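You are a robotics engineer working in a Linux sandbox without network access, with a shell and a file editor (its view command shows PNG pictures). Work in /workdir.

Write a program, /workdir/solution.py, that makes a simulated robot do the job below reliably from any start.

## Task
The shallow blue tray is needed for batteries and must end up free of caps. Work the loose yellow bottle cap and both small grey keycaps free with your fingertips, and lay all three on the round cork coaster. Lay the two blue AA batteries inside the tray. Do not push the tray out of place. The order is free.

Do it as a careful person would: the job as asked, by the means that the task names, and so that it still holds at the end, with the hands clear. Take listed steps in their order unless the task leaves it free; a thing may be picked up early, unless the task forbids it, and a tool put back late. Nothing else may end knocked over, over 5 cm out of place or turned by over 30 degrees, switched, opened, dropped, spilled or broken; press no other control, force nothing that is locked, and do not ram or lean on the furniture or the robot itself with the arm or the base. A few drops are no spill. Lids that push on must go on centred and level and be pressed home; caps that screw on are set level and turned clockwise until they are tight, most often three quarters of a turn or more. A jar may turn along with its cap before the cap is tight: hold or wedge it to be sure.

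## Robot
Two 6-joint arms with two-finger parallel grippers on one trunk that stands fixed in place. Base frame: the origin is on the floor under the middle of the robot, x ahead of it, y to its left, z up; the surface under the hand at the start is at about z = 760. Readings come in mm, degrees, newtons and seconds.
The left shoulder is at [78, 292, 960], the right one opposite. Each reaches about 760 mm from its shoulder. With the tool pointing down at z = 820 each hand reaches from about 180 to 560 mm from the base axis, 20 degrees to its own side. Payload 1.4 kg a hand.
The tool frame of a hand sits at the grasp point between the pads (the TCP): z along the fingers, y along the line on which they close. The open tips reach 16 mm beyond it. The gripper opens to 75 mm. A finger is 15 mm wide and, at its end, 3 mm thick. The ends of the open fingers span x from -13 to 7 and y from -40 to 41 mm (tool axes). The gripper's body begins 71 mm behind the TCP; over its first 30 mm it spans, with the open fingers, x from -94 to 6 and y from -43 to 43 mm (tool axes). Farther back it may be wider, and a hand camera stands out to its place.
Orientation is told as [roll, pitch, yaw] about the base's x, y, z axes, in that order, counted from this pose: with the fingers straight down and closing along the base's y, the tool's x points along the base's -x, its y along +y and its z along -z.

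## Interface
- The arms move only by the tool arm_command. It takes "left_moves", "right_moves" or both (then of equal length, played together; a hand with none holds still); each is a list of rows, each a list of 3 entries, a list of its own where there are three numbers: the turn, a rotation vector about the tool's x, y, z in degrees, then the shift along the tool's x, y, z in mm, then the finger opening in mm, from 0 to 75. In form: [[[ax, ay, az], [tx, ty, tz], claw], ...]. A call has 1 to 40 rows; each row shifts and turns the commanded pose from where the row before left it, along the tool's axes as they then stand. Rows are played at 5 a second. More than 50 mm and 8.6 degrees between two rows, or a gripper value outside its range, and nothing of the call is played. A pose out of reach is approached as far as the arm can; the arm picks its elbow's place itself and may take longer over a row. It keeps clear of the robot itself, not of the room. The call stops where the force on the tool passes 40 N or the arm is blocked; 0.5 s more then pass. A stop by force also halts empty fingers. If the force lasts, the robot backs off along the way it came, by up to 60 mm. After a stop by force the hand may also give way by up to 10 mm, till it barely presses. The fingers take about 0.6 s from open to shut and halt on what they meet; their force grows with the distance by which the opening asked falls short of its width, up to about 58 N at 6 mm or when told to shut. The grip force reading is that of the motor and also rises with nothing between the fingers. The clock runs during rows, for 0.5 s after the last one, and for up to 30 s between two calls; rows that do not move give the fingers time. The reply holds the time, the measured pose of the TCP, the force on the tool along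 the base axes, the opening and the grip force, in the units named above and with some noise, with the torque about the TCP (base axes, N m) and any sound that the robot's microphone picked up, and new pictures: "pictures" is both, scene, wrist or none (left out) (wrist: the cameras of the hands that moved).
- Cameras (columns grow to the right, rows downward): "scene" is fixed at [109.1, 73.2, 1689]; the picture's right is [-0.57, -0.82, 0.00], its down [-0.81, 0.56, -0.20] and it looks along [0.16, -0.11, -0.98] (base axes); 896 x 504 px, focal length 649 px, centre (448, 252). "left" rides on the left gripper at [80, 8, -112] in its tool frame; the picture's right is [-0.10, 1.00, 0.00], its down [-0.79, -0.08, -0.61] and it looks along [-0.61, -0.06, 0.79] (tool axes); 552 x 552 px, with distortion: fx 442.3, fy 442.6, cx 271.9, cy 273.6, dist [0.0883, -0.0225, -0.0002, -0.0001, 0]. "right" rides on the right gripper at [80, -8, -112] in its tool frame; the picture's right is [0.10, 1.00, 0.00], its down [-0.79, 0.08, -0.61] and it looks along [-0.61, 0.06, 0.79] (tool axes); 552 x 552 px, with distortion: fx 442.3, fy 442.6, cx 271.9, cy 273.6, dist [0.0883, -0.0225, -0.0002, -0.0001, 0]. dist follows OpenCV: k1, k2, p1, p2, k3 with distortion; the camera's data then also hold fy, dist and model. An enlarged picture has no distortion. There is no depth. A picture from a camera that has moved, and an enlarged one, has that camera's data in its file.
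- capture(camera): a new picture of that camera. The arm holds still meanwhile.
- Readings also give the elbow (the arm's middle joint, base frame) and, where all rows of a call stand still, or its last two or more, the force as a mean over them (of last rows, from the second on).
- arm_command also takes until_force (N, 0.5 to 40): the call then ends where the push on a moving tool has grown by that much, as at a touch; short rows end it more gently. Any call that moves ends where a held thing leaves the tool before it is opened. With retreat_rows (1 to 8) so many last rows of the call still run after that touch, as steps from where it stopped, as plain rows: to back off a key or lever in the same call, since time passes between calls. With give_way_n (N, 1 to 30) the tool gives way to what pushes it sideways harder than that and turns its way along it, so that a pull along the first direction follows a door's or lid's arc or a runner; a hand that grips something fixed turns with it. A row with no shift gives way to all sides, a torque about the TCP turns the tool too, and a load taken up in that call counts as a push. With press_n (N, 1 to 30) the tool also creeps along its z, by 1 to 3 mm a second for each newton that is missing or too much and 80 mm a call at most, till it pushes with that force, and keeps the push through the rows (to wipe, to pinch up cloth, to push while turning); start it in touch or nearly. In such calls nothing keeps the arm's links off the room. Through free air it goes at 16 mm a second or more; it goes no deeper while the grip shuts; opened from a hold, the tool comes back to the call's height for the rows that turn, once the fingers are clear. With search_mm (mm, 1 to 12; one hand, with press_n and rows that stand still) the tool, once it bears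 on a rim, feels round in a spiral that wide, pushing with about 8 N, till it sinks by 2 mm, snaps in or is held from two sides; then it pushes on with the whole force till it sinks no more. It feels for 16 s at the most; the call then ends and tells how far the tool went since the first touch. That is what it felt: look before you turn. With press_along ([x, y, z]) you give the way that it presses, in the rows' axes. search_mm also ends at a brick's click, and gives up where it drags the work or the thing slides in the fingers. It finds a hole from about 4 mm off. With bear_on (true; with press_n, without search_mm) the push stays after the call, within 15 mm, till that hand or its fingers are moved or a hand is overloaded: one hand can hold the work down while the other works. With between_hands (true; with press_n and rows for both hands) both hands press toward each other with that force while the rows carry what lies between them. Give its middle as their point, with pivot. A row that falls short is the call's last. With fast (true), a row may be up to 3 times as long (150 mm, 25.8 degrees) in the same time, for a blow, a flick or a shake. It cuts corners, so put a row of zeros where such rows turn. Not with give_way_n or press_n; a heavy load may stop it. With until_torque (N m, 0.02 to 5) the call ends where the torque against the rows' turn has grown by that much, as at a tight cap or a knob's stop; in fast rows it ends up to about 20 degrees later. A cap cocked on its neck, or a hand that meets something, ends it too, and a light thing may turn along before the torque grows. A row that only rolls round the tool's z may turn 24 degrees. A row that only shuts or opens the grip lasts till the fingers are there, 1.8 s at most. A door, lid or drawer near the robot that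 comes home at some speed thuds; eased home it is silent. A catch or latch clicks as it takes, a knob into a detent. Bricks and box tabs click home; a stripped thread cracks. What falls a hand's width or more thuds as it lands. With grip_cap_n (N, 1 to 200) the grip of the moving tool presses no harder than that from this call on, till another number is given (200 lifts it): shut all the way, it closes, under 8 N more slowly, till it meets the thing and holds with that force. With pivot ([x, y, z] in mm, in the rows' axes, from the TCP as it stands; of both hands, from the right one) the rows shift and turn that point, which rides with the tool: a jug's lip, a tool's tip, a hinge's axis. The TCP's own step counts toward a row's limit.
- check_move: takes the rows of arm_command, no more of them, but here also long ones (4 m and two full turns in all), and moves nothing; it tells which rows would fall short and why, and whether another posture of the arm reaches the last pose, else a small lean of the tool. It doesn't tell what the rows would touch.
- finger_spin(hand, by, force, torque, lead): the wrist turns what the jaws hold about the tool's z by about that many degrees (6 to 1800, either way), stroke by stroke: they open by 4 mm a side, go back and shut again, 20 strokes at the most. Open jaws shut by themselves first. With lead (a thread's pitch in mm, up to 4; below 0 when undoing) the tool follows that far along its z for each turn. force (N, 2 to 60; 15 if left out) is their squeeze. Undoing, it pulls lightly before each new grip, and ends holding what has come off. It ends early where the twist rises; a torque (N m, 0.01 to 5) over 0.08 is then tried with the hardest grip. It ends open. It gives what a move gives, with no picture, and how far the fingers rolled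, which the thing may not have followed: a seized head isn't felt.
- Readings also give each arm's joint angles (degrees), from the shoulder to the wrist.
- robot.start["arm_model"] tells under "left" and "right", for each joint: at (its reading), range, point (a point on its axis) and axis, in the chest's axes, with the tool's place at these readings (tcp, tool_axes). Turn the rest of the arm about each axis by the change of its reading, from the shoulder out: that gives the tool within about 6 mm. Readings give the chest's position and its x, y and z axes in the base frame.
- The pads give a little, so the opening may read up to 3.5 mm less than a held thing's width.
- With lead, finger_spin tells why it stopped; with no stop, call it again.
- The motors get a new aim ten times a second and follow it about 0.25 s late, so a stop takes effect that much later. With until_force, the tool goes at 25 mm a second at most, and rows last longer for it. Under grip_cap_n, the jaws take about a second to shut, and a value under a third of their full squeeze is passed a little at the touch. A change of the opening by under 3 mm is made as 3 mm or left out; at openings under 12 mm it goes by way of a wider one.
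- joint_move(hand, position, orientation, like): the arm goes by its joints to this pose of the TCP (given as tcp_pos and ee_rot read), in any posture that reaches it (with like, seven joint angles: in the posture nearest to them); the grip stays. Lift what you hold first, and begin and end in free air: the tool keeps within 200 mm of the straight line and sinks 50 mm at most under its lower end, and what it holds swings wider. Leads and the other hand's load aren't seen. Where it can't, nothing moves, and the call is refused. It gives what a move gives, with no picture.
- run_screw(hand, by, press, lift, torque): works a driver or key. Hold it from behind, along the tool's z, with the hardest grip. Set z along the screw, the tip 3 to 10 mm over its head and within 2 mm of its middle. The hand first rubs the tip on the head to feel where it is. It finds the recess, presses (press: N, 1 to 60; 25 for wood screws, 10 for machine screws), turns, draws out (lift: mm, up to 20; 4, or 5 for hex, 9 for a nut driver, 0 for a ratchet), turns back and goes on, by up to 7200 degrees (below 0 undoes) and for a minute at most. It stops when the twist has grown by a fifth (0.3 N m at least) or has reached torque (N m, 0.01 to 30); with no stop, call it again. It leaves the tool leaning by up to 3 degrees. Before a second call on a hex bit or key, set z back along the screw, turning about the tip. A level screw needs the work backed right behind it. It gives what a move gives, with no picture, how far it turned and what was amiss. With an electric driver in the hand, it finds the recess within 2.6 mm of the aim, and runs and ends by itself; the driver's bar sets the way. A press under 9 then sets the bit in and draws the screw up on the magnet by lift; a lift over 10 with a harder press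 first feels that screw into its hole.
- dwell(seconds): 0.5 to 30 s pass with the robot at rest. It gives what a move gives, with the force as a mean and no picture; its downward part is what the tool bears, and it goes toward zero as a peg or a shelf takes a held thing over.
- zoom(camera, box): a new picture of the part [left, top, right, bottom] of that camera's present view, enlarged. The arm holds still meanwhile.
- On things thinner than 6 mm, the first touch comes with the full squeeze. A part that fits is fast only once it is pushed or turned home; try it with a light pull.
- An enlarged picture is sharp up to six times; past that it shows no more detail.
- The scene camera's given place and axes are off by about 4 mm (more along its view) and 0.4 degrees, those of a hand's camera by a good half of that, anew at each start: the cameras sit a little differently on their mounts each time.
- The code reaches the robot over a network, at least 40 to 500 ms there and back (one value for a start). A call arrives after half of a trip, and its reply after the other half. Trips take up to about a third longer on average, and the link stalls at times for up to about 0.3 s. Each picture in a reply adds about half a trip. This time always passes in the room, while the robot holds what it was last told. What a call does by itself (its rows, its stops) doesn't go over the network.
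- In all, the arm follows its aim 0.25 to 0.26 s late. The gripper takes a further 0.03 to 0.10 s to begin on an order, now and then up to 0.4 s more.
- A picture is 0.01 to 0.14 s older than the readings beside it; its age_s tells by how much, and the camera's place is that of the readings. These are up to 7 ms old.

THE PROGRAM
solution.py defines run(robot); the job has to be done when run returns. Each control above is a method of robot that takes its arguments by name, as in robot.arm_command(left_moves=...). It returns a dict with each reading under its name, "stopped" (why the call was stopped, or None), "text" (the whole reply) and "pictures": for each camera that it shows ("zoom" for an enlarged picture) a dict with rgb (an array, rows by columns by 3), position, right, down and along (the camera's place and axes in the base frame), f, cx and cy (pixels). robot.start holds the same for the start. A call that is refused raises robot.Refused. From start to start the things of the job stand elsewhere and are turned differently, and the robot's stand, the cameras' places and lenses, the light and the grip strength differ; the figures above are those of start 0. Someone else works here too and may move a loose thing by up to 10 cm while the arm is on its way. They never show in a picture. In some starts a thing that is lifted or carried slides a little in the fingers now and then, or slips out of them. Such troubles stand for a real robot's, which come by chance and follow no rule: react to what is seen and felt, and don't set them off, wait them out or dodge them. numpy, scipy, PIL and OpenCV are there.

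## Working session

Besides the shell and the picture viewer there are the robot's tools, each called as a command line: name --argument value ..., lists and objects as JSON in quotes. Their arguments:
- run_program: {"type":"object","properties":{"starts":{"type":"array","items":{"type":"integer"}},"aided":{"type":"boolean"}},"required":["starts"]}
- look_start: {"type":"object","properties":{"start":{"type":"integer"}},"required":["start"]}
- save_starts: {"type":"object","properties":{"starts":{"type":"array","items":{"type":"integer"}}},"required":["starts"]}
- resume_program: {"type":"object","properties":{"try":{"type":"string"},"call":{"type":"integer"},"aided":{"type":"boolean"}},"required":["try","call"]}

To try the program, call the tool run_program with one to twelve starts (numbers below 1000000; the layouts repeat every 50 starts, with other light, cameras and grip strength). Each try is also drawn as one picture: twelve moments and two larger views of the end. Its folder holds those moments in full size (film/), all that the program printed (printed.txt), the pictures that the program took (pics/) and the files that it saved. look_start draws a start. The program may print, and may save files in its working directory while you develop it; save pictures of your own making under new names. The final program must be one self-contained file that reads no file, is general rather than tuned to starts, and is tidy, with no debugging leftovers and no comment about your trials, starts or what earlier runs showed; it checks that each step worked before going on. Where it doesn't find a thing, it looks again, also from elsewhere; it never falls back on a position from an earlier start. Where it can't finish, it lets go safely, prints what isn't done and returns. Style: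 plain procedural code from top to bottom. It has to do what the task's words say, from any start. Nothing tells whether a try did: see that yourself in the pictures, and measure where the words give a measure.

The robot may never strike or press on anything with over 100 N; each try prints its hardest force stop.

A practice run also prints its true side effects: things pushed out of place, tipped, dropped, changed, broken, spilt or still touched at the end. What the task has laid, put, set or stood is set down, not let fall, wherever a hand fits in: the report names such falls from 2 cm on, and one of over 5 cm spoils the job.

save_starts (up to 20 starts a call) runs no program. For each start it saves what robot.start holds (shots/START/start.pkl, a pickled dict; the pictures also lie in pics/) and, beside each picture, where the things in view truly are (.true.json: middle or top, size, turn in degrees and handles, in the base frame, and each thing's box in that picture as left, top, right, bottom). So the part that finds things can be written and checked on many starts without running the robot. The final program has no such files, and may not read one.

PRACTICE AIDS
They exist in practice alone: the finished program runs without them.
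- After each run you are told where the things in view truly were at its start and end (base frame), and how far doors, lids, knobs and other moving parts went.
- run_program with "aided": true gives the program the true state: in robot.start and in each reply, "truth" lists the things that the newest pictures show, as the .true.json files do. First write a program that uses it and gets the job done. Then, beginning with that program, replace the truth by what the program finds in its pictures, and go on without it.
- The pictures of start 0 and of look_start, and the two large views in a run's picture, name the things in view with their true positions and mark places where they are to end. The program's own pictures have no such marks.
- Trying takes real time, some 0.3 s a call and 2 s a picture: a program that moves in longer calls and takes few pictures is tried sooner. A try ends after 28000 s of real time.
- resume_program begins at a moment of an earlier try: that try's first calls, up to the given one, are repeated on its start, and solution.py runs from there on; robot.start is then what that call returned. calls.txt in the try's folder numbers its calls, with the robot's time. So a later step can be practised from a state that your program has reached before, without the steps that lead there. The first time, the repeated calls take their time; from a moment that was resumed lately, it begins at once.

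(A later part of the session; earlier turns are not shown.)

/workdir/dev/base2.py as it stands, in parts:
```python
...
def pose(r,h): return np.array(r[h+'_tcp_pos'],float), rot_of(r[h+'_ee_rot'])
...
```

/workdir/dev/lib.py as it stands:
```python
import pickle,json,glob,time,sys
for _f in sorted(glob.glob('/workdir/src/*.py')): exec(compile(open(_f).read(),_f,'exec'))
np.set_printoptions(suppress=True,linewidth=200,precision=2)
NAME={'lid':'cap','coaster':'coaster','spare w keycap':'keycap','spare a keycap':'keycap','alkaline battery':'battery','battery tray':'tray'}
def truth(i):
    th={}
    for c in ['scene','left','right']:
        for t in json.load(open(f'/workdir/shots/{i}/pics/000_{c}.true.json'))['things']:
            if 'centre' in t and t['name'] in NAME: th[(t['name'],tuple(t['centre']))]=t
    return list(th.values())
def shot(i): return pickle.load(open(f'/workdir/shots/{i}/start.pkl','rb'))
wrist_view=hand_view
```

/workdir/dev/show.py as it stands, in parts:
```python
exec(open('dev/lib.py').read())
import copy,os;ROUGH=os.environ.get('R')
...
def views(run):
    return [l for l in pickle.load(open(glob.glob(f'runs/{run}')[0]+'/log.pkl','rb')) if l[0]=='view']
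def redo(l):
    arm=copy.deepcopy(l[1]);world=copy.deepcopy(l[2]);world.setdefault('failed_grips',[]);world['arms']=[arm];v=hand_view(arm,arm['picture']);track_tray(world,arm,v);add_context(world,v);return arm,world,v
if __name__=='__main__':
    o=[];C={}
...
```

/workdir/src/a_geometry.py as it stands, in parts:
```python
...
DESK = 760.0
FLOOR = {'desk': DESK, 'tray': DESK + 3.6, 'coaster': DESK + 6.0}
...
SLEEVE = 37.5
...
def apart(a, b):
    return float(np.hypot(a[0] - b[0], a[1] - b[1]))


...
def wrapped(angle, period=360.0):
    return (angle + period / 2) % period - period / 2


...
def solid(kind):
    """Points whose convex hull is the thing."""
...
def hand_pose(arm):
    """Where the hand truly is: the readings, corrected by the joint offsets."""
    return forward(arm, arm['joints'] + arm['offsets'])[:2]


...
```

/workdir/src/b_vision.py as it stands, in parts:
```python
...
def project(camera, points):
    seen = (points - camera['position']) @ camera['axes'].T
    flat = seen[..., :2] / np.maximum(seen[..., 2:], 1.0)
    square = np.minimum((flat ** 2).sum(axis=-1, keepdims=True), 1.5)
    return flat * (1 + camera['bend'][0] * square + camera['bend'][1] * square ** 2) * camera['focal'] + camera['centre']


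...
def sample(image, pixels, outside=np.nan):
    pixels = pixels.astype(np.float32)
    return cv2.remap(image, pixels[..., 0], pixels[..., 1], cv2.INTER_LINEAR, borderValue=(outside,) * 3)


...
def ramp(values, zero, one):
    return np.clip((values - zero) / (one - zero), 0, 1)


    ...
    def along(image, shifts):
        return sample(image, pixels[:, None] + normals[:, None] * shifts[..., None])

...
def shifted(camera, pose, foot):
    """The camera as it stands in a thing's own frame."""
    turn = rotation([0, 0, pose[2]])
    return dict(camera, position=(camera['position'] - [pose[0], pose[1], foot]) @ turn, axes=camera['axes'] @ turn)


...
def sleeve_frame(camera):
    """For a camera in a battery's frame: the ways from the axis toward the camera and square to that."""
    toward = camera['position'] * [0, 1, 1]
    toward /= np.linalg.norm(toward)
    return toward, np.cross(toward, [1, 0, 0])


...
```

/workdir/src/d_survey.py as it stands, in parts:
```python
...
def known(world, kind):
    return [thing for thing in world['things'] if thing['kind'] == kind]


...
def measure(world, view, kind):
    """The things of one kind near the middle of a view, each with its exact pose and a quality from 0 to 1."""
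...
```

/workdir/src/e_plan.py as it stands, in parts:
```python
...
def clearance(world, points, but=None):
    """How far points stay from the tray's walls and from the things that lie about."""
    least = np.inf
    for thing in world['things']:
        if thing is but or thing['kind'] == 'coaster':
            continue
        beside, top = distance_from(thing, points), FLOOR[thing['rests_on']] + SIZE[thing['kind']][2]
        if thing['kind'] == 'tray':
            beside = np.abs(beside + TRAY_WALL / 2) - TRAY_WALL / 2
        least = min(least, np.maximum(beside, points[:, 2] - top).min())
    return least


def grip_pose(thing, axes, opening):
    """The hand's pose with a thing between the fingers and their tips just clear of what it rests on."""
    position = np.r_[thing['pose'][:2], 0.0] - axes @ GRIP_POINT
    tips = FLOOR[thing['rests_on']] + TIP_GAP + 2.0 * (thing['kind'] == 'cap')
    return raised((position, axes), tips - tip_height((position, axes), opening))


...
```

```bash
cd /workdir; export OMP_NUM_THREADS=1 OPENBLAS_NUM_THREADS=1; awk '/V28/,0' runs/021_start122/dev.txt | cut -c1-215 | sed -e 's/tra\[[^]]*\]/T&/' -e 's/cap\[[^]]*\][*?]*//' -e 's/key\[[^]]*\][*?]*//g' -e 's/coa\[[^]]*\][*?]*//'; python dev/show.py 021_start122:{30,31,32,33,34,35}
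```

```text
 V28 r - Ttra[455,54,0]  bat[270,-61,38]?    bat[461,72,0]
  131 t220 move r [267.7 -62.2 818.5] err [0.2 1.7 1.2] F [0.9, 0.3, -2.8] w 26.5
 V29 r - Ttra[455,54,0]  bat[261,-68,38]*    bat[461,72,0]
  133 t223 move r [258.7 -69.2 798. ] err [-0.3 -1.  -0.6] F [1.1, 0.3, 0.7] w 26.5
  134 t224 move r [258.7 -69.2 794. ] err [-0.4 -0.2 -0.6] F [0.7, -0.5, 3.4] w 26.5
  135 t225 move r [258.7 -69.2 788. ] err [-0.2 -0.1  0.6] F [0.9, 0.0, 2.4] w 26.5
   !! None ght hand out of reach, approached as far as the arm can: row 1 (row 1: the arm would meet the robot's body; short by 4.0 mm and 0.0 degrees) | right joints allow a turn about the tool's z of: [0.0, -70.0]
  136 t226 move r [258.7 -69.2 784. ] err [-0.3 -0.2  4.5] F [0.7, 0.1, 2.3] w 26.5
  137 t227 move r [258.3 -69.4 812.1] err [-0.7 -0.7 -1.6] F [-0.5, -0.5, -2.2] w 26.5
< take False
> let_go
< let_go None
> inspect battery
  138 t229 move r [261.8 -66.3 901. ] err [-2.2 -0.5 -2.3] F [-2.0, -1.1, -0.4] w 75.0
 V30 r - Ttra[455,54,0]  bat[270,-63,38]*    bat[461,72,0]
< inspect None
> take battery right yaw 38 lean 12 open 26.4 merit 5.6
  140 t237 move r [269.3 -63.4 835.8] err [-1.7  0.3 -1.7] F [2.5, 2.3, 0.2] w 26.5
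 V31 r - Ttra[455,54,0]  bat[271,-62,38]*    bat[461,72,0]
  142 t239 move r [270.  -62.7 818.3] err [-2.4 -0.3 -2.7] F [-0.8, -0.6, 1.4] w 26.5
  143 t241 move r [270.  -62.7 800.8] err [-1.2  0.6 -1.4] F [-0.1, 1.3, 2.0] w 26.5
 V32 r - Ttra[455,54,0]  bat[260,-69,38]*    bat[461,72,0]
  145 t243 move r [259.8 -69.5 797.8] err [0.5 0.8 0.7] F [2.1, 2.1, -1.3] w 26.5
  146 t244 move r [259.8 -69.5 793.8] err [-1.3 -1.  -2.4] F [-1.6, -1.6, 1.7] w 26.5
  147 t245 move r [259.8 -69.5 787.8] err [-0.2 -0.6 -0.2] F [0.4, 0.1, 1.4] w 26.5
  148 t246 move r [259.8 -69.5 783.8] err [-0.2  0.6 -0.7] F [0.8, 0.6, 1.4] w 26.5
  149 t247 move r [259.8 -69.5 780.8] err [-0.1 -0.2  0.5] F [0.4, -0.3, 1.7] w 26.5
  150 t248 move r [259.8 -69.5 777.8] err [ 0.9 -0.1  0.2] F [-0.3, -0.2, 1.2] w 26.5
  151 t249 move r [259.8 -69.5 774.8] err [-0.1  0.8  2.2] F [-1.5, -1.5, 3.4] w 26.5
  fingers 0.0 -> 13.6 13.3 shift [0.5 1.3 0.2] tips 0.3
  153 t254 move r [260.2 -67.4 803.3] err [1.9 1.2 1.6] F [0.4, 0.5, -1.3] w 13.6
< take True
> lay
  154 t258 move r [456.1  30.8 812.1] err [-0.6 -2.6  2.1] F [-6.1, -3.7, 0.9] w 13.6
 V33 r G Ttra[453,54,0]*     bat[459,71,-2]*
  156 t261 move r [454.3  30.9 803.1] err [1.8 0.9 4.5] F [-2.0, -2.3, 0.1] w 13.6
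  157 t262 move r [454.3  30.9 799.1] err [-2.2 -1.6 -3.7] F [-0.3, -0.7, 0.7] w 13.6
  158 t263 move r [454.3  30.9 799.1] err [-2.5 -2.1 -1.4] F [-5.0, -4.5, 0.9] w 13.6
  159 t264 move r [454.3  30.9 799.1] err [-0.7 -0.8 -1.6] F [-5.0, -4.0, 0.5] w 13.6
  160 t265 move r [454.3  30.9 793.1] err [-0.5 -0.5 -0.2] F [0.1, -0.4, 1.9] w 13.6
  161 t266 move r [454.3  30.9 789.1] err [0.5 0.8 2.9] F [-6.2, -5.0, 0.8] w 13.6
  162 t267 move r [454.3  30.9 786.1] err [2.9 2.2 5.2] F [3.4, 2.8, 4.6] w 13.6
  fingers 21.4 -> 21.6 0.1 shift [ 0.9 -0.7 -0.6] tips 11.9
  164 t272 move r [458.1  32.3 813.8] err [-1.4 -1.4 -3.9] F [-0.8, 0.1, -1.9] w 21.6
< lay True
> inspect battery
  165 t274 move r [431.6  13.8 897. ] err [-0.1  0.2  1.6] F [-0.3, -1.5, -2.1] w 75.0
 V34 r G Ttra[453,56,0]*     bat[459,73,-1]* bat[472,37,4]*
< inspect None
> inspect coaster
  167 t290 move r [ 230. -310.  980.] err [-1.6 -1.3  1.4] F [4.5, 0.0, 2.9] w 75.0
  168 t291 move l [365.  300.8 901. ] err [1.4 0.7 0.2] F [-3.7, 0.9, -0.8] w 75.0
 V35 l - Ttra[453,56,0]     bat[459,73,-1] bat[472,37,4]
< inspect None
> let_go
< let_go None
  170 t306 move l [230. 310. 980.] err [-0.6 -0.9  0.1] F [1.2, 0.9, -0.3] w 75.0
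> let_go
< let_go None
021_start122:30 bat[270, -63, 38] q0.89 s0.76 a0.95 v1.00
021_start122:31 bat[271, -62, 38] q0.81 s0.74 a0.95 v1.00
021_start122:32 bat[260, -69, 38] q0.76 s0.70 a0.66 v1.00
021_start122:33 bat[459, 71, -2] q0.65 s0.61 a0.88 v1.00
021_start122:34 bat[459, 73, -1] q0.80 s0.72 a0.97 v1.00; bat[472, 37, 4] q0.77 s0.80 a0.92 v1.00; key[587, 102, 10] q0.47 s0.40 a0.20 v1.00
021_start122:35 coa[353, 295, 0] q0.85 s0.82 a0.72 v0.88; cap[339, 314, 0] q0.73 s0.95 a0.85 v1.00; key[378, 294, -2] q0.85 s0.68 a1.00 v1.00; key[340, 276, 43] q0.72 s0.59 a1.00 v1.00
```

View /workdir/dev/v.png

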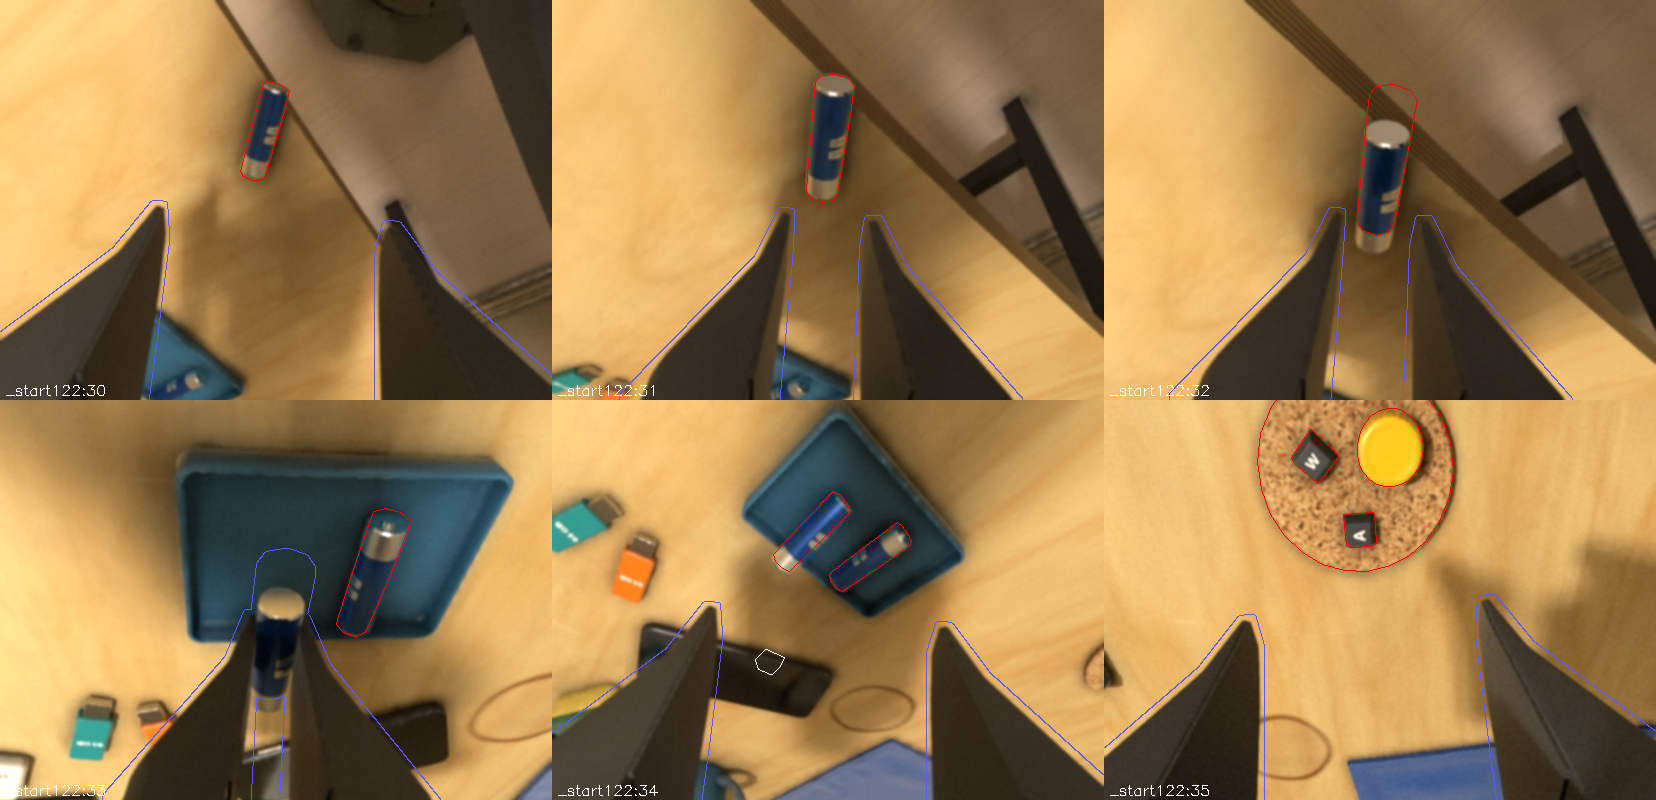

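```bash
cd /workdir; export OMP_NUM_THREADS=1 OPENBLAS_NUM_THREADS=1; cat > dev/k2.py <<'E'
exec(open('dev/show.py').read().split("if __name__")[0])
rows=[]
runs=sorted(glob.glob('runs/01[4569]_*')+glob.glob('runs/02[01]_*'))[int(sys.argv[1])::2]
for r in runs:
    V=views(r.split('/')[1])
    for k,l in enumerate(V[:70]):
        if not known(l[2],'tray') or not l[1]['gauged'] or not l[3]: continue
        T=[t for t in l[3] if t['name']=='alkaline battery' and 'centre' in t and t['centre'][2]<773]
        p,a=hand_pose(l[1]);mid=p+a[:,2]*(DESK-p[2])/a[2,2]
        if not any(apart(t['centre'],mid)<130 for t in T): continue
        try: arm,world,v=redo(l)
        except KeyError: continue
        for t in measure(world,v,'battery'):
            tt=min(T,key=lambda x:apart(x['centre'],t['pose']))
            if apart(tt['centre'],t['pose'])>30 or abs(wrapped(tt['yaw']-t['pose'][2],180))>20: continue
            c=project(v['camera'],np.r_[t['pose'][:2],767]).round().astype(int);x0,y0=max(c[0]-150,0),max(c[1]-150,0);s=np.s_[y0:c[1]+150,x0:c[0]+150]
            cam=dict(v['camera'],centre=v['camera']['centre']-[x0,y0])
            rows.append(dict(id=f'{r[5:]}:{k}',thing=t,yaw=tt['yaw'],camera=cam,blue=v['blue'][s].astype(np.float16),sharp=np.clip(v['sharp'][s],0,255).astype(np.uint8),bat=v['maps']['battery'][s].astype(np.float16),clear=v['clear'][s].astype(np.uint8)))
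pickle.dump(rows,open('dev/k2_%s.pkl'%sys.argv[1],'wb'));print(len(rows))
E
(python dev/k2.py 0 > dev/o1.txt 2>&1 &); timeout 570 python dev/k2.py 1 > dev/o2.txt 2>&1; sleep 5; cat dev/o1.txt dev/o2.txt | tail
```

```text
262
303
```

```bash
cd /workdir; export OMP_NUM_THREADS=1 OPENBLAS_NUM_THREADS=1; cat > dev/k3.py <<'E'
exec(open('dev/lib.py').read())
R=pickle.load(open('dev/k2_0.pkl','rb'))+pickle.load(open('dev/k2_1.pkl','rb'))
def hullmask(cam,P,shape):
    m=np.zeros(shape,np.uint8);cv2.fillConvexPoly(m,cv2.convexHull(project(cam,P).round().astype(np.int32)),1);return m>0
out=[]
for r in R:
    t=r['thing'];pose=t['pose'].copy()
    if abs(wrapped(r['yaw']-pose[2]))>90: pose[2]+=180
    cam=shifted(r['camera'],pose,FLOOR[t['rests_on']]+7.2)
    blue=r['blue'].astype(np.float32);bat=r['bat'].astype(np.float32)
    toward,across=sleeve_frame(cam);along=np.arange(-50,50.1,.5);angles=np.radians(np.linspace(-40,40,9))[:,None,None]
    px=project(cam,along[:,None]*[1,0,0]+7.2*(np.cos(angles)*toward+np.sin(angles)*across))
    sleeve=np.percentile(sample(bat,px,0.),70,axis=0);off=np.abs(along[:,None]-along)-SLEEVE/2
    match=((off<0)*1.-((off>0)&(off<6)))@sleeve;mid=along[np.argmax(np.where(np.abs(along)<19,match,-np.inf))]
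    b=sample(blue,px,1.);sil=((b>-.3)&(b<.1)).mean(0)
    old=[sil[np.abs(along-mid-s*(SLEEVE/2+6))<4].mean() for s in(-1,1)]
    M=[hullmask(cam,solid('battery')+[mid+s*5.8,0,-7.2],blue.shape) for s in(-1,1)]
    S=(blue>-.3)&(blue<.1);ex=[M[0]&~M[1],M[1]&~M[0]]
    exe=[cv2.erode(e.astype(np.uint8),np.ones((3,3),np.uint8))>0 for e in ex]
    new=[(S&e).sum()/(e.sum()+1) for e in exe]
    g=np.log(r['sharp'][...,1].astype(np.float32)+5)
    r.update(mid=mid,old=old,new=new,cam=cam,M=M,ex=exe)
    out.append((old[1]-old[0],new[1]-new[0]))
out=np.array(out);sg=np.sign(np.median(out[:,0]));out*=sg;print('sign',sg,len(out))
for k in(0,1):print([(th,int((out[:,k]<=th).sum())) for th in(-.3,-.1,0,.1,.2,.3,.5)])
idx=np.argsort(out[:,1])[:24];tiles=[]
for i in idx:
    r=R[i];im=r['sharp'].copy()
    for m,c in zip(r['M'],((255,0,0),(0,255,0))[::int(sg)]):im[cv2.Canny(m.astype(np.uint8)*255,50,100)>0]=c
    ys,xs=np.nonzero(r['M'][0]|r['M'][1]);h=max(np.ptp(ys),np.ptp(xs))//2+10;cy,cx=(ys.min()+ys.max())//2,(xs.min()+xs.max())//2
    im=cv2.resize(cv2.getRectSubPix(im,(int(2*h),int(2*h)),(float(cx),float(cy))),(200,200));cv2.putText(im,r['id'].replace('_start',':'),(2,12),0,.4,(255,255,255),1);cv2.putText(im,'%.2f %.2f'%tuple(out[i]),(2,195),0,.45,(255,255,255),1);tiles.append(im)
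cv2.imwrite('dev/v.png',np.vstack([np.hstack(tiles[k:k+8]) for k in(0,8,16)])[:,:,::-1])
print([(R[i]['id'][4:],*np.round(out[i],2).tolist()) for i in np.argsort(out[:,0])[:14]])
E
python dev/k3.py
```

```text
sign -1.0 565
[(-0.3, 11), (-0.1, 17), (0, 18), (0.1, 27), (0.2, 35), (0.3, 41), (0.5, 70)]
[(-0.3, 0), (-0.1, 18), (0, 34), (0.1, 64), (0.2, 89), (0.3, 126), (0.5, 244)]
[('start22:29', -0.56, 0.44), ('start22:35', -0.51, 0.4), ('start22:46', -0.48, 0.46), ('start22:32', -0.47, 0.41), ('start22:33', -0.47, 0.41), ('start22:42', -0.46, 0.43), ('start22:37', -0.41, 0.38), ('start22:38', -0.41, 0.41), ('start122:28', -0.32, 0.48), ('start22:31', -0.31, 0.56), ('start122:32', -0.31, 0.38), ('start22:28', -0.27, 0.52), ('start122:29', -0.25, 0.5), ('start22:41', -0.23, 0.46)]
```

View /workdir/dev/v.png

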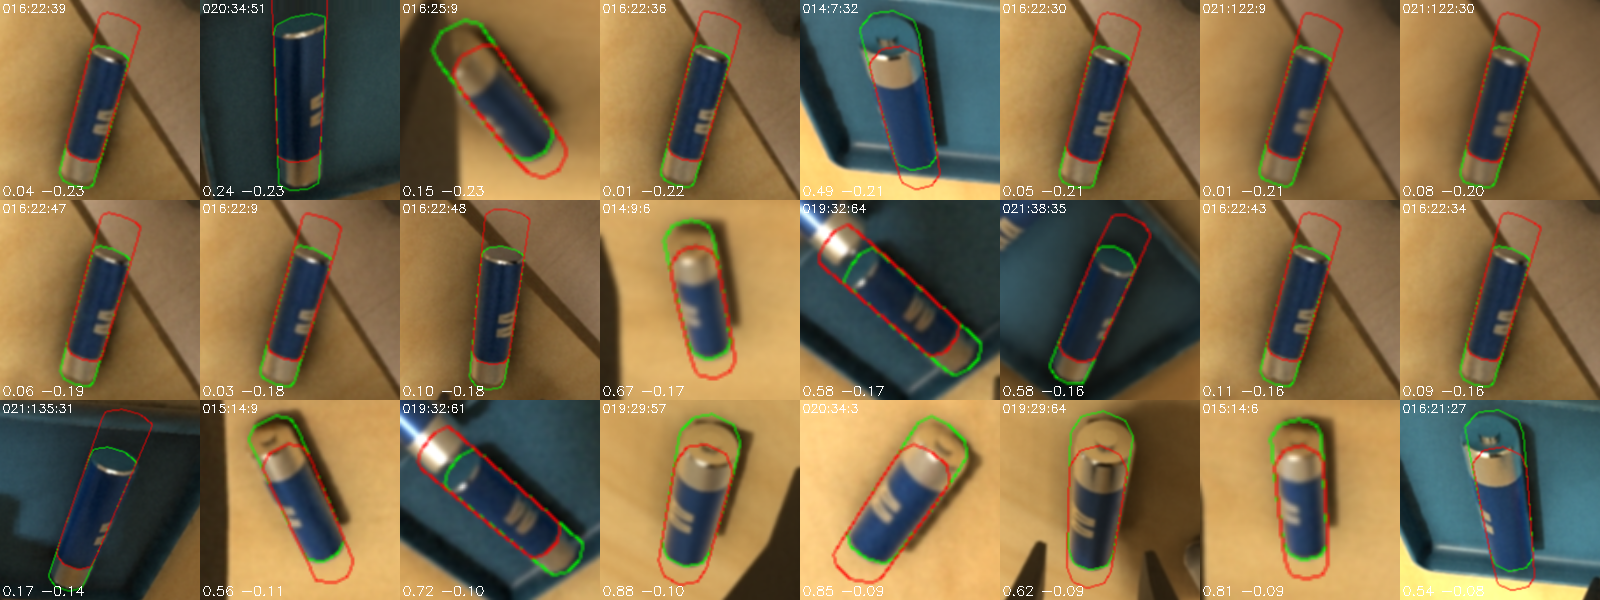

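```bash
cd /workdir; export OMP_NUM_THREADS=1 OPENBLAS_NUM_THREADS=1; cat > dev/k4.py <<'E'
src=open('dev/k3.py').read();exec(src[:src.index('out=np.array(out)')])
along=np.arange(-50,50.1,.5)
def prof(r):
    cam=r['cam'];toward,across=sleeve_frame(cam);blue=r['blue'].astype(np.float32)
    def line(a,rad=7.2): 
        a=np.radians(np.array(a,float))[:,None,None]
        return project(cam,along[:,None]*[1,0,0]+7.2*np.cos(a)*toward+7.2*np.sin(a)*across)
    c=sample(blue,line(np.linspace(-40,40,9)),np.nan)
    sides=[sample(blue,project(cam,along[:,None]*[1,0,0]+7.2*toward+s*np.array([10.,11.5,13])[:,None,None]*across),np.nan) for s in(-1,1)]
    return c,[np.median(s,0) for s in sides]
for r in R:
    r['c'],r['s']=prof(r);r['near']=np.sign(r['cam']['position'][0]);p=r['cam']['position'];r['obl']=abs(p[0])/np.hypot(p[1],p[2])
def rep(name,f):
    m=np.array([f(r,-1)-f(r,1) for r in R]);m=np.nan_to_num(m)/np.nanmedian(m)
    print(name,[int((m<=t).sum()) for t in(-.1,0,.1,.2,.3)],[(R[i]['id'][4:].replace('start',''),round(m[i],2)) for i in np.argsort(m)[:5]]);return m
def win(r,s,a=2,b=10):
    d=(along-r['mid'])*s-SLEEVE/2;return (d>a)&(d<b)
def sil(r): return (r['c']>-.3)&(r['c']<.1)
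def ridge(r,k=.08): return ramp(np.minimum(np.abs(r['c']-r['s'][0]),np.abs(r['c']-r['s'][1])),0,k)
if __name__=='__main__':
  rep('old',lambda r,s:sil(r)[:,win(r,s)].mean())
  for a,b in((2,10),(4,11),(6,11),(1.5,6)):
    for k in(.06,.12,.2):
        rep(f'ridge {a} {b} {k}',lambda r,s:np.nanmean(ridge(r,k)[:,win(r,s,a,b)]))
  for a,b in((2,10),(4,11),(6,11)):
    rep(f'ridge*sil {a} {b}',lambda r,s:np.nanmean((ridge(r,.1)*sil(r))[:,win(r,s,a,b)]))
  for near in(1,-1):
    for tr in(1,-1):
        v=[np.nanmean(ridge(r,.1)[:,win(r,near*r['near'],4,11)]) for r in R if (-1==near*r['near'])==(tr==1)]
        w=[np.nanmean(sil(r)[:,win(r,near*r['near'])]) for r in R if (-1==near*r['near'])==(tr==1)]
        print('near' if near==1 else 'far','band' if tr==1 else 'none',len(v),np.nanpercentile(v,[0,2,10,50,90,98,100]),np.nanpercentile(w,[0,2,10,50,90,98,100]))
E
python dev/k4.py 2>&1 | grep -v Warn | sed 's/np.float[0-9]*//g' | cut -c1-200
```

```text
  rep(f'ridge {a} {b} {k}',lambda r,s:np.nanmean(ridge(r,k)[:,win(r,s,a,b)]))
  rep(f'ridge*sil {a} {b}',lambda r,s:np.nanmean((ridge(r,.1)*sil(r))[:,win(r,s,a,b)]))
  v=[np.nanmean(ridge(r,.1)[:,win(r,near*r['near'],4,11)]) for r in R if (-1==near*r['near'])==(tr==1)]
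old [18, 18, 26, 34, 38] [('22:29', (-0.63)), ('22:35', (-0.57)), ('22:46', (-0.54)), ('22:32', (-0.52)), ('22:33', (-0.52))]
ridge 2 10 0.06 [2, 42, 59, 69, 79] [('23:28', (-0.32)), ('10:21', (-0.1)), ('17:6', (-0.08)), ('26:27', (-0.06)), ('135:25', (-0.05))]
ridge 2 10 0.12 [4, 39, 52, 56, 66] [('23:28', (-0.14)), ('22:35', (-0.12)), ('22:38', (-0.11)), ('22:46', (-0.11)), ('22:37', (-0.08))]
ridge 2 10 0.2 [19, 49, 51, 59, 72] [('22:35', (-0.56)), ('22:46', (-0.53)), ('22:38', (-0.52)), ('22:37', (-0.51)), ('22:33', (-0.51))]
ridge 4 11 0.06 [2, 48, 65, 77, 89] [('135:25', (-0.16)), ('17:6', (-0.14)), ('10:21', (-0.08)), ('22:46', (-0.07)), ('23:28', (-0.07))]
ridge 4 11 0.12 [6, 44, 54, 61, 75] [('22:35', (-0.24)), ('22:38', (-0.21)), ('22:46', (-0.2)), ('22:37', (-0.19)), ('22:33', (-0.19))]
ridge 4 11 0.2 [18, 53, 57, 67, 75] [('22:35', (-0.75)), ('22:38', (-0.7)), ('22:33', (-0.7)), ('22:37', (-0.69)), ('22:46', (-0.64))]
ridge 6 11 0.06 [4, 50, 63, 82, 108] [('135:25', (-0.14)), ('23:34', (-0.14)), ('17:6', (-0.11)), ('22:46', (-0.1)), ('22:35', (-0.09))]
ridge 6 11 0.12 [8, 46, 52, 67, 76] [('22:35', (-0.3)), ('22:38', (-0.29)), ('22:37', (-0.27)), ('22:33', (-0.26)), ('22:46', (-0.25))]
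ridge 6 11 0.2 [12, 53, 60, 70, 79] [('22:35', (-0.85)), ('22:38', (-0.83)), ('22:37', (-0.83)), ('22:33', (-0.82)), ('22:46', (-0.7))]
ridge 1.5 6 0.06 [4, 54, 66, 83, 107] [('23:28', (-0.64)), ('24:29', (-0.17)), ('10:21', (-0.12)), ('120:27', (-0.12)), ('118:29', (-0.07))]
ridge 1.5 6 0.12 [4, 51, 54, 66, 75] [('23:28', (-0.27)), ('122:32', (-0.23)), ('122:27', (-0.22)), ('22:46', (-0.11)), ('22:35', (-0.07))]
ridge 1.5 6 0.2 [21, 51, 54, 61, 67] [('122:32', (-0.74)), ('122:27', (-0.62)), ('22:46', (-0.54)), ('22:40', (-0.47)), ('22:35', (-0.46))]
ridge*sil 2 10 [17, 47, 49, 53, 57] [('22:35', (-0.67)), ('22:29', (-0.65)), ('22:46', (-0.56)), ('22:33', (-0.54)), ('22:32', (-0.54))]
ridge*sil 4 11 [17, 52, 54, 58, 63] [('22:35', (-0.9)), ('22:29', (-0.86)), ('22:32', (-0.76)), ('22:33', (-0.76)), ('22:46', (-0.73))]
ridge*sil 6 11 [15, 55, 57, 60, 65] [('22:35', (-1.04)), ('22:29', (-0.98)), ('22:32', (-0.93)), ('22:33', (-0.89)), ('22:46', (-0.84))]
near band 231 [0.43 0.63 0.75 0.91 1.   1.   1.  ] [0.38 0.63 0.76 0.99 1.   1.   1.  ]
near none 334 [0.03 0.05 0.07 0.19 0.66 1.   1.  ] [0.   0.   0.   0.   0.41 0.98 1.  ]
far band 334 [0.29 0.42 0.58 0.89 1.   1.   1.  ] [0.11 0.32 0.52 0.95 1.   1.   1.  ]
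far none 231 [0.02 0.02 0.04 0.11 0.58 0.72 0.87] [0.   0.   0.   0.   0.3  0.42 0.6 ]
```

```bash
cd /workdir; export OMP_NUM_THREADS=1 OPENBLAS_NUM_THREADS=1; cat > dev/k5.py <<'E'
import warnings;warnings.simplefilter('ignore')
exec(open('dev/k4.py').read().split("if __name__")[0])
def F(r,s):
    w=win(r,s);g=np.nan_to_num(ridge(r,.07)[:,w]).mean();si=sil(r)[:,w].mean();n=(s==r['near'])*min(r['obl'],1)
    w2=win(r,s,12,18)
    return np.array([g,si,r['new'][(s+1)//2],n,np.nan_to_num(ridge(r,.07)[:,w2]).mean()])
X=np.array([F(r,-1)-F(r,1) for r in R])
bad=np.array([np.isnan(r['s'][0][win(r,s)]).any() or np.isnan(r['s'][1][win(r,s)]).any() or np.isnan(r['c'][:,win(r,s)]).any() for r in R for s in(-1,1)]).reshape(-1,2).any(1);print('nan',bad.sum())
X=X[~bad];Q=[r for r,b in zip(R,bad) if not b]
from scipy.optimize import minimize
for cols in([0],[1],[0,1],[0,3],[1,3],[0,1,3],[0,2],[0,1,2],[0,2,3],[0,1,2,3],[0,1,2,3,4]):
    A=X[:,cols];w=minimize(lambda w:np.logaddexp(0,-A@w).sum()+.02*w@w,np.ones(len(cols))).x;m=A@w;m/=np.median(m)
    print(cols,w,[int((m<=t).sum()) for t in(-.1,0,.1,.2,.3)],[(Q[i]['id'][4:].replace('start',''),round(float(m[i]),2)) for i in np.argsort(m)[:5]])
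E
python dev/k5.py 2>&1 | cut -c1-200
```

```text
nan 54
[0] [14.51] [1, 9, 27, 32, 42] [('23:28', -0.26), ('17:6', -0.06), ('22:38', -0.02), ('22:46', -0.01), ('22:37', -0.01)]
[1] [5.71] [17, 17, 25, 33, 36] [('22:29', -0.63), ('22:46', -0.54), ('22:32', -0.52), ('22:33', -0.52), ('22:42', -0.52)]
[0, 1] [12.44  1.23] [1, 12, 20, 28, 34] [('23:28', -0.13), ('22:46', -0.08), ('22:29', -0.08), ('22:38', -0.07), ('22:33', -0.07)]
[0, 3] [14.79 -2.56] [2, 3, 5, 9, 34] [('10:21', -0.13), ('26:27', -0.11), ('23:28', -0.04), ('36:26', 0.04), ('24:30', 0.1)]
[1, 3] [11.02 -5.18] [2, 5, 14, 26, 38] [('25:9', -0.36), ('122:23', -0.11), ('22:29', -0.1), ('4:30', -0.06), ('22:46', -0.01)]
[0, 1, 3] [11.38  5.1  -4.2 ] [0, 1, 3, 15, 28] [('25:9', -0.01), ('36:26', 0.09), ('26:27', 0.1), ('22:29', 0.12), ('24:30', 0.13)]
[0, 2] [11.32  7.22] [0, 1, 2, 9, 22] [('38:34', -0.01), ('38:35', 0.08), ('32:61', 0.14), ('25:9', 0.15), ('23:28', 0.16)]
[0, 1, 2] [9.57 2.62 7.97] [0, 0, 0, 12, 27] [('25:9', 0.11), ('38:34', 0.12), ('135:31', 0.15), ('38:35', 0.15), ('22:37', 0.16)]
[0, 2, 3] [11.66  6.5  -0.87] [0, 0, 2, 8, 15] [('38:34', 0.08), ('25:9', 0.09), ('36:26', 0.13), ('26:27', 0.14), ('38:35', 0.15)]
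[0, 1, 2, 3] [ 9.35  3.39  6.1  -1.49] [0, 0, 1, 3, 20] [('25:9', 0.03), ('36:26', 0.17), ('22:29', 0.19), ('22:37', 0.2), ('22:33', 0.2)]
[0, 1, 2, 3, 4] [ 9.36  3.14  6.06 -1.65  0.63] [0, 0, 1, 2, 19] [('25:9', 0.02), ('36:26', 0.18), ('22:33', 0.2), ('22:37', 0.2), ('22:29', 0.2)]
```

```bash
cd /workdir; export OMP_NUM_THREADS=1 OPENBLAS_NUM_THREADS=1; cat > dev/k6.py <<'E'
import warnings;warnings.simplefilter('ignore')
exec(open('dev/k4.py').read().split("if __name__")[0])
def F(r,s):
    w=win(r,s);g=np.nan_to_num(ridge(r,.07));si=sil(r);n=(s==r['near'])*min(r['obl'],1)
    soft=np.nan_to_num(ramp(r['c'],-.4,-.25)*ramp(r['c'],.15,.05))
    w2=win(r,s,2+11*n,10+11*n)
    return np.array([g[:,w].mean(),si[:,w].mean(),si[:,w2].mean(),n,soft[:,w].mean(),(soft*g)[:,w].mean(),g[:,w2].mean(),(soft*g)[:,w2].mean()])
X=np.array([F(r,-1)-F(r,1) for r in R])
bad=np.array([np.isnan(r['c'][:,win(r,s)]).any() for r in R for s in(-1,1)]).reshape(-1,2).any(1);print('nan',bad.sum())
X=X[~bad];Q=[r for r,b in zip(R,bad) if not b]
from scipy.optimize import minimize
for cols in([0,1,3],[0,3,4],[5,3],[0,2],[0,1,2],[0,1,6],[5,7],[5,7,3],[5,2],[5,6],[5,6,3],[0,3,5]):
    A=X[:,cols];w=minimize(lambda w:np.logaddexp(0,-A@w).sum()+.02*w@w,np.ones(len(cols))).x;m=A@w;m/=np.median(m)
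    print(cols,w,[int((m<=t).sum()) for t in(-.1,0,.1,.2,.3)],[(Q[i]['id'][4:].replace('start',''),round(float(m[i]),2)) for i in np.argsort(m)[:5]])
print([r['id'][4:].replace('start','') for r,b in zip(R,bad) if b][:30])
E
python dev/k6.py 2>&1 | cut -c1-300
```

```text
nan 27
[0, 1, 3] [ 6.61  8.56 -5.04] [1, 2, 7, 20, 29] [('25:9', -0.16), ('24:31', -0.08), ('22:29', 0.02), ('22:46', 0.08), ('22:33', 0.09)]
[0, 3, 4] [ 6.89 -4.3   9.43] [1, 2, 5, 16, 30] [('25:9', -0.13), ('24:31', -0.05), ('22:29', 0.08), ('22:38', 0.08), ('22:33', 0.1)]
[5, 3] [ 9.83 -3.6 ] [3, 4, 13, 20, 33] [('24:31', -0.58), ('18:34', -0.27), ('25:9', -0.16), ('21:28', -0.09), ('22:29', 0.0)]
[0, 2] [7.21 8.15] [3, 6, 11, 15, 26] [('10:9', -0.27), ('38:35', -0.14), ('24:31', -0.13), ('38:34', -0.05), ('135:31', -0.05)]
[0, 1, 2] [7.52 4.28 8.76] [0, 0, 7, 16, 27] [('135:31', 0.01), ('25:9', 0.04), ('22:33', 0.06), ('22:29', 0.06), ('22:38', 0.07)]
[0, 1, 6] [-1.63  7.52  9.55] [0, 3, 10, 14, 21] [('24:31', -0.06), ('22:29', -0.01), ('22:46', -0.0), ('25:9', 0.01), ('22:42', 0.02)]
[5, 7] [5.82 5.65] [3, 9, 13, 17, 22] [('24:31', -0.48), ('10:9', -0.28), ('18:34', -0.16), ('11:5', -0.07), ('135:5', -0.07)]
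[5, 7, 3] [ 7.79  3.82 -1.66] [2, 5, 9, 18, 26] [('24:31', -0.52), ('18:34', -0.21), ('25:9', -0.09), ('21:28', -0.08), ('10:9', -0.08)]
[5, 2] [7.8  9.36] [0, 1, 7, 11, 23] [('25:9', -0.06), ('22:38', 0.02), ('22:33', 0.04), ('22:37', 0.04), ('22:29', 0.05)]
[5, 6] [5.28 3.92] [6, 11, 20, 24, 28] [('24:31', -0.71), ('10:9', -0.56), ('18:34', -0.31), ('21:28', -0.2), ('135:5', -0.16)]
[5, 6, 3] [ 8.99  1.32 -3.02] [4, 4, 10, 17, 32] [('24:31', -0.62), ('18:34', -0.29), ('21:28', -0.14), ('25:9', -0.13), ('17:28', 0.03)]
[0, 3, 5] [ 0.56 -3.57  9.43] [4, 4, 13, 20, 32] [('24:31', -0.6), ('18:34', -0.29), ('25:9', -0.15), ('21:28', -0.1), ('22:29', 0.02)]
['5:30', '11:29', '17:10', '19:29', '27:8', '27:35', '29:66', '35:5', '35:49', '120:26', '120:29', '135:24', '6:34', '9:8', '9:29', '12:23', '12:30', '16:33', '20:8', '20:38', '22:35', '26:27', '28:31', '30:36', '32:14', '34:51', '34:53']
```

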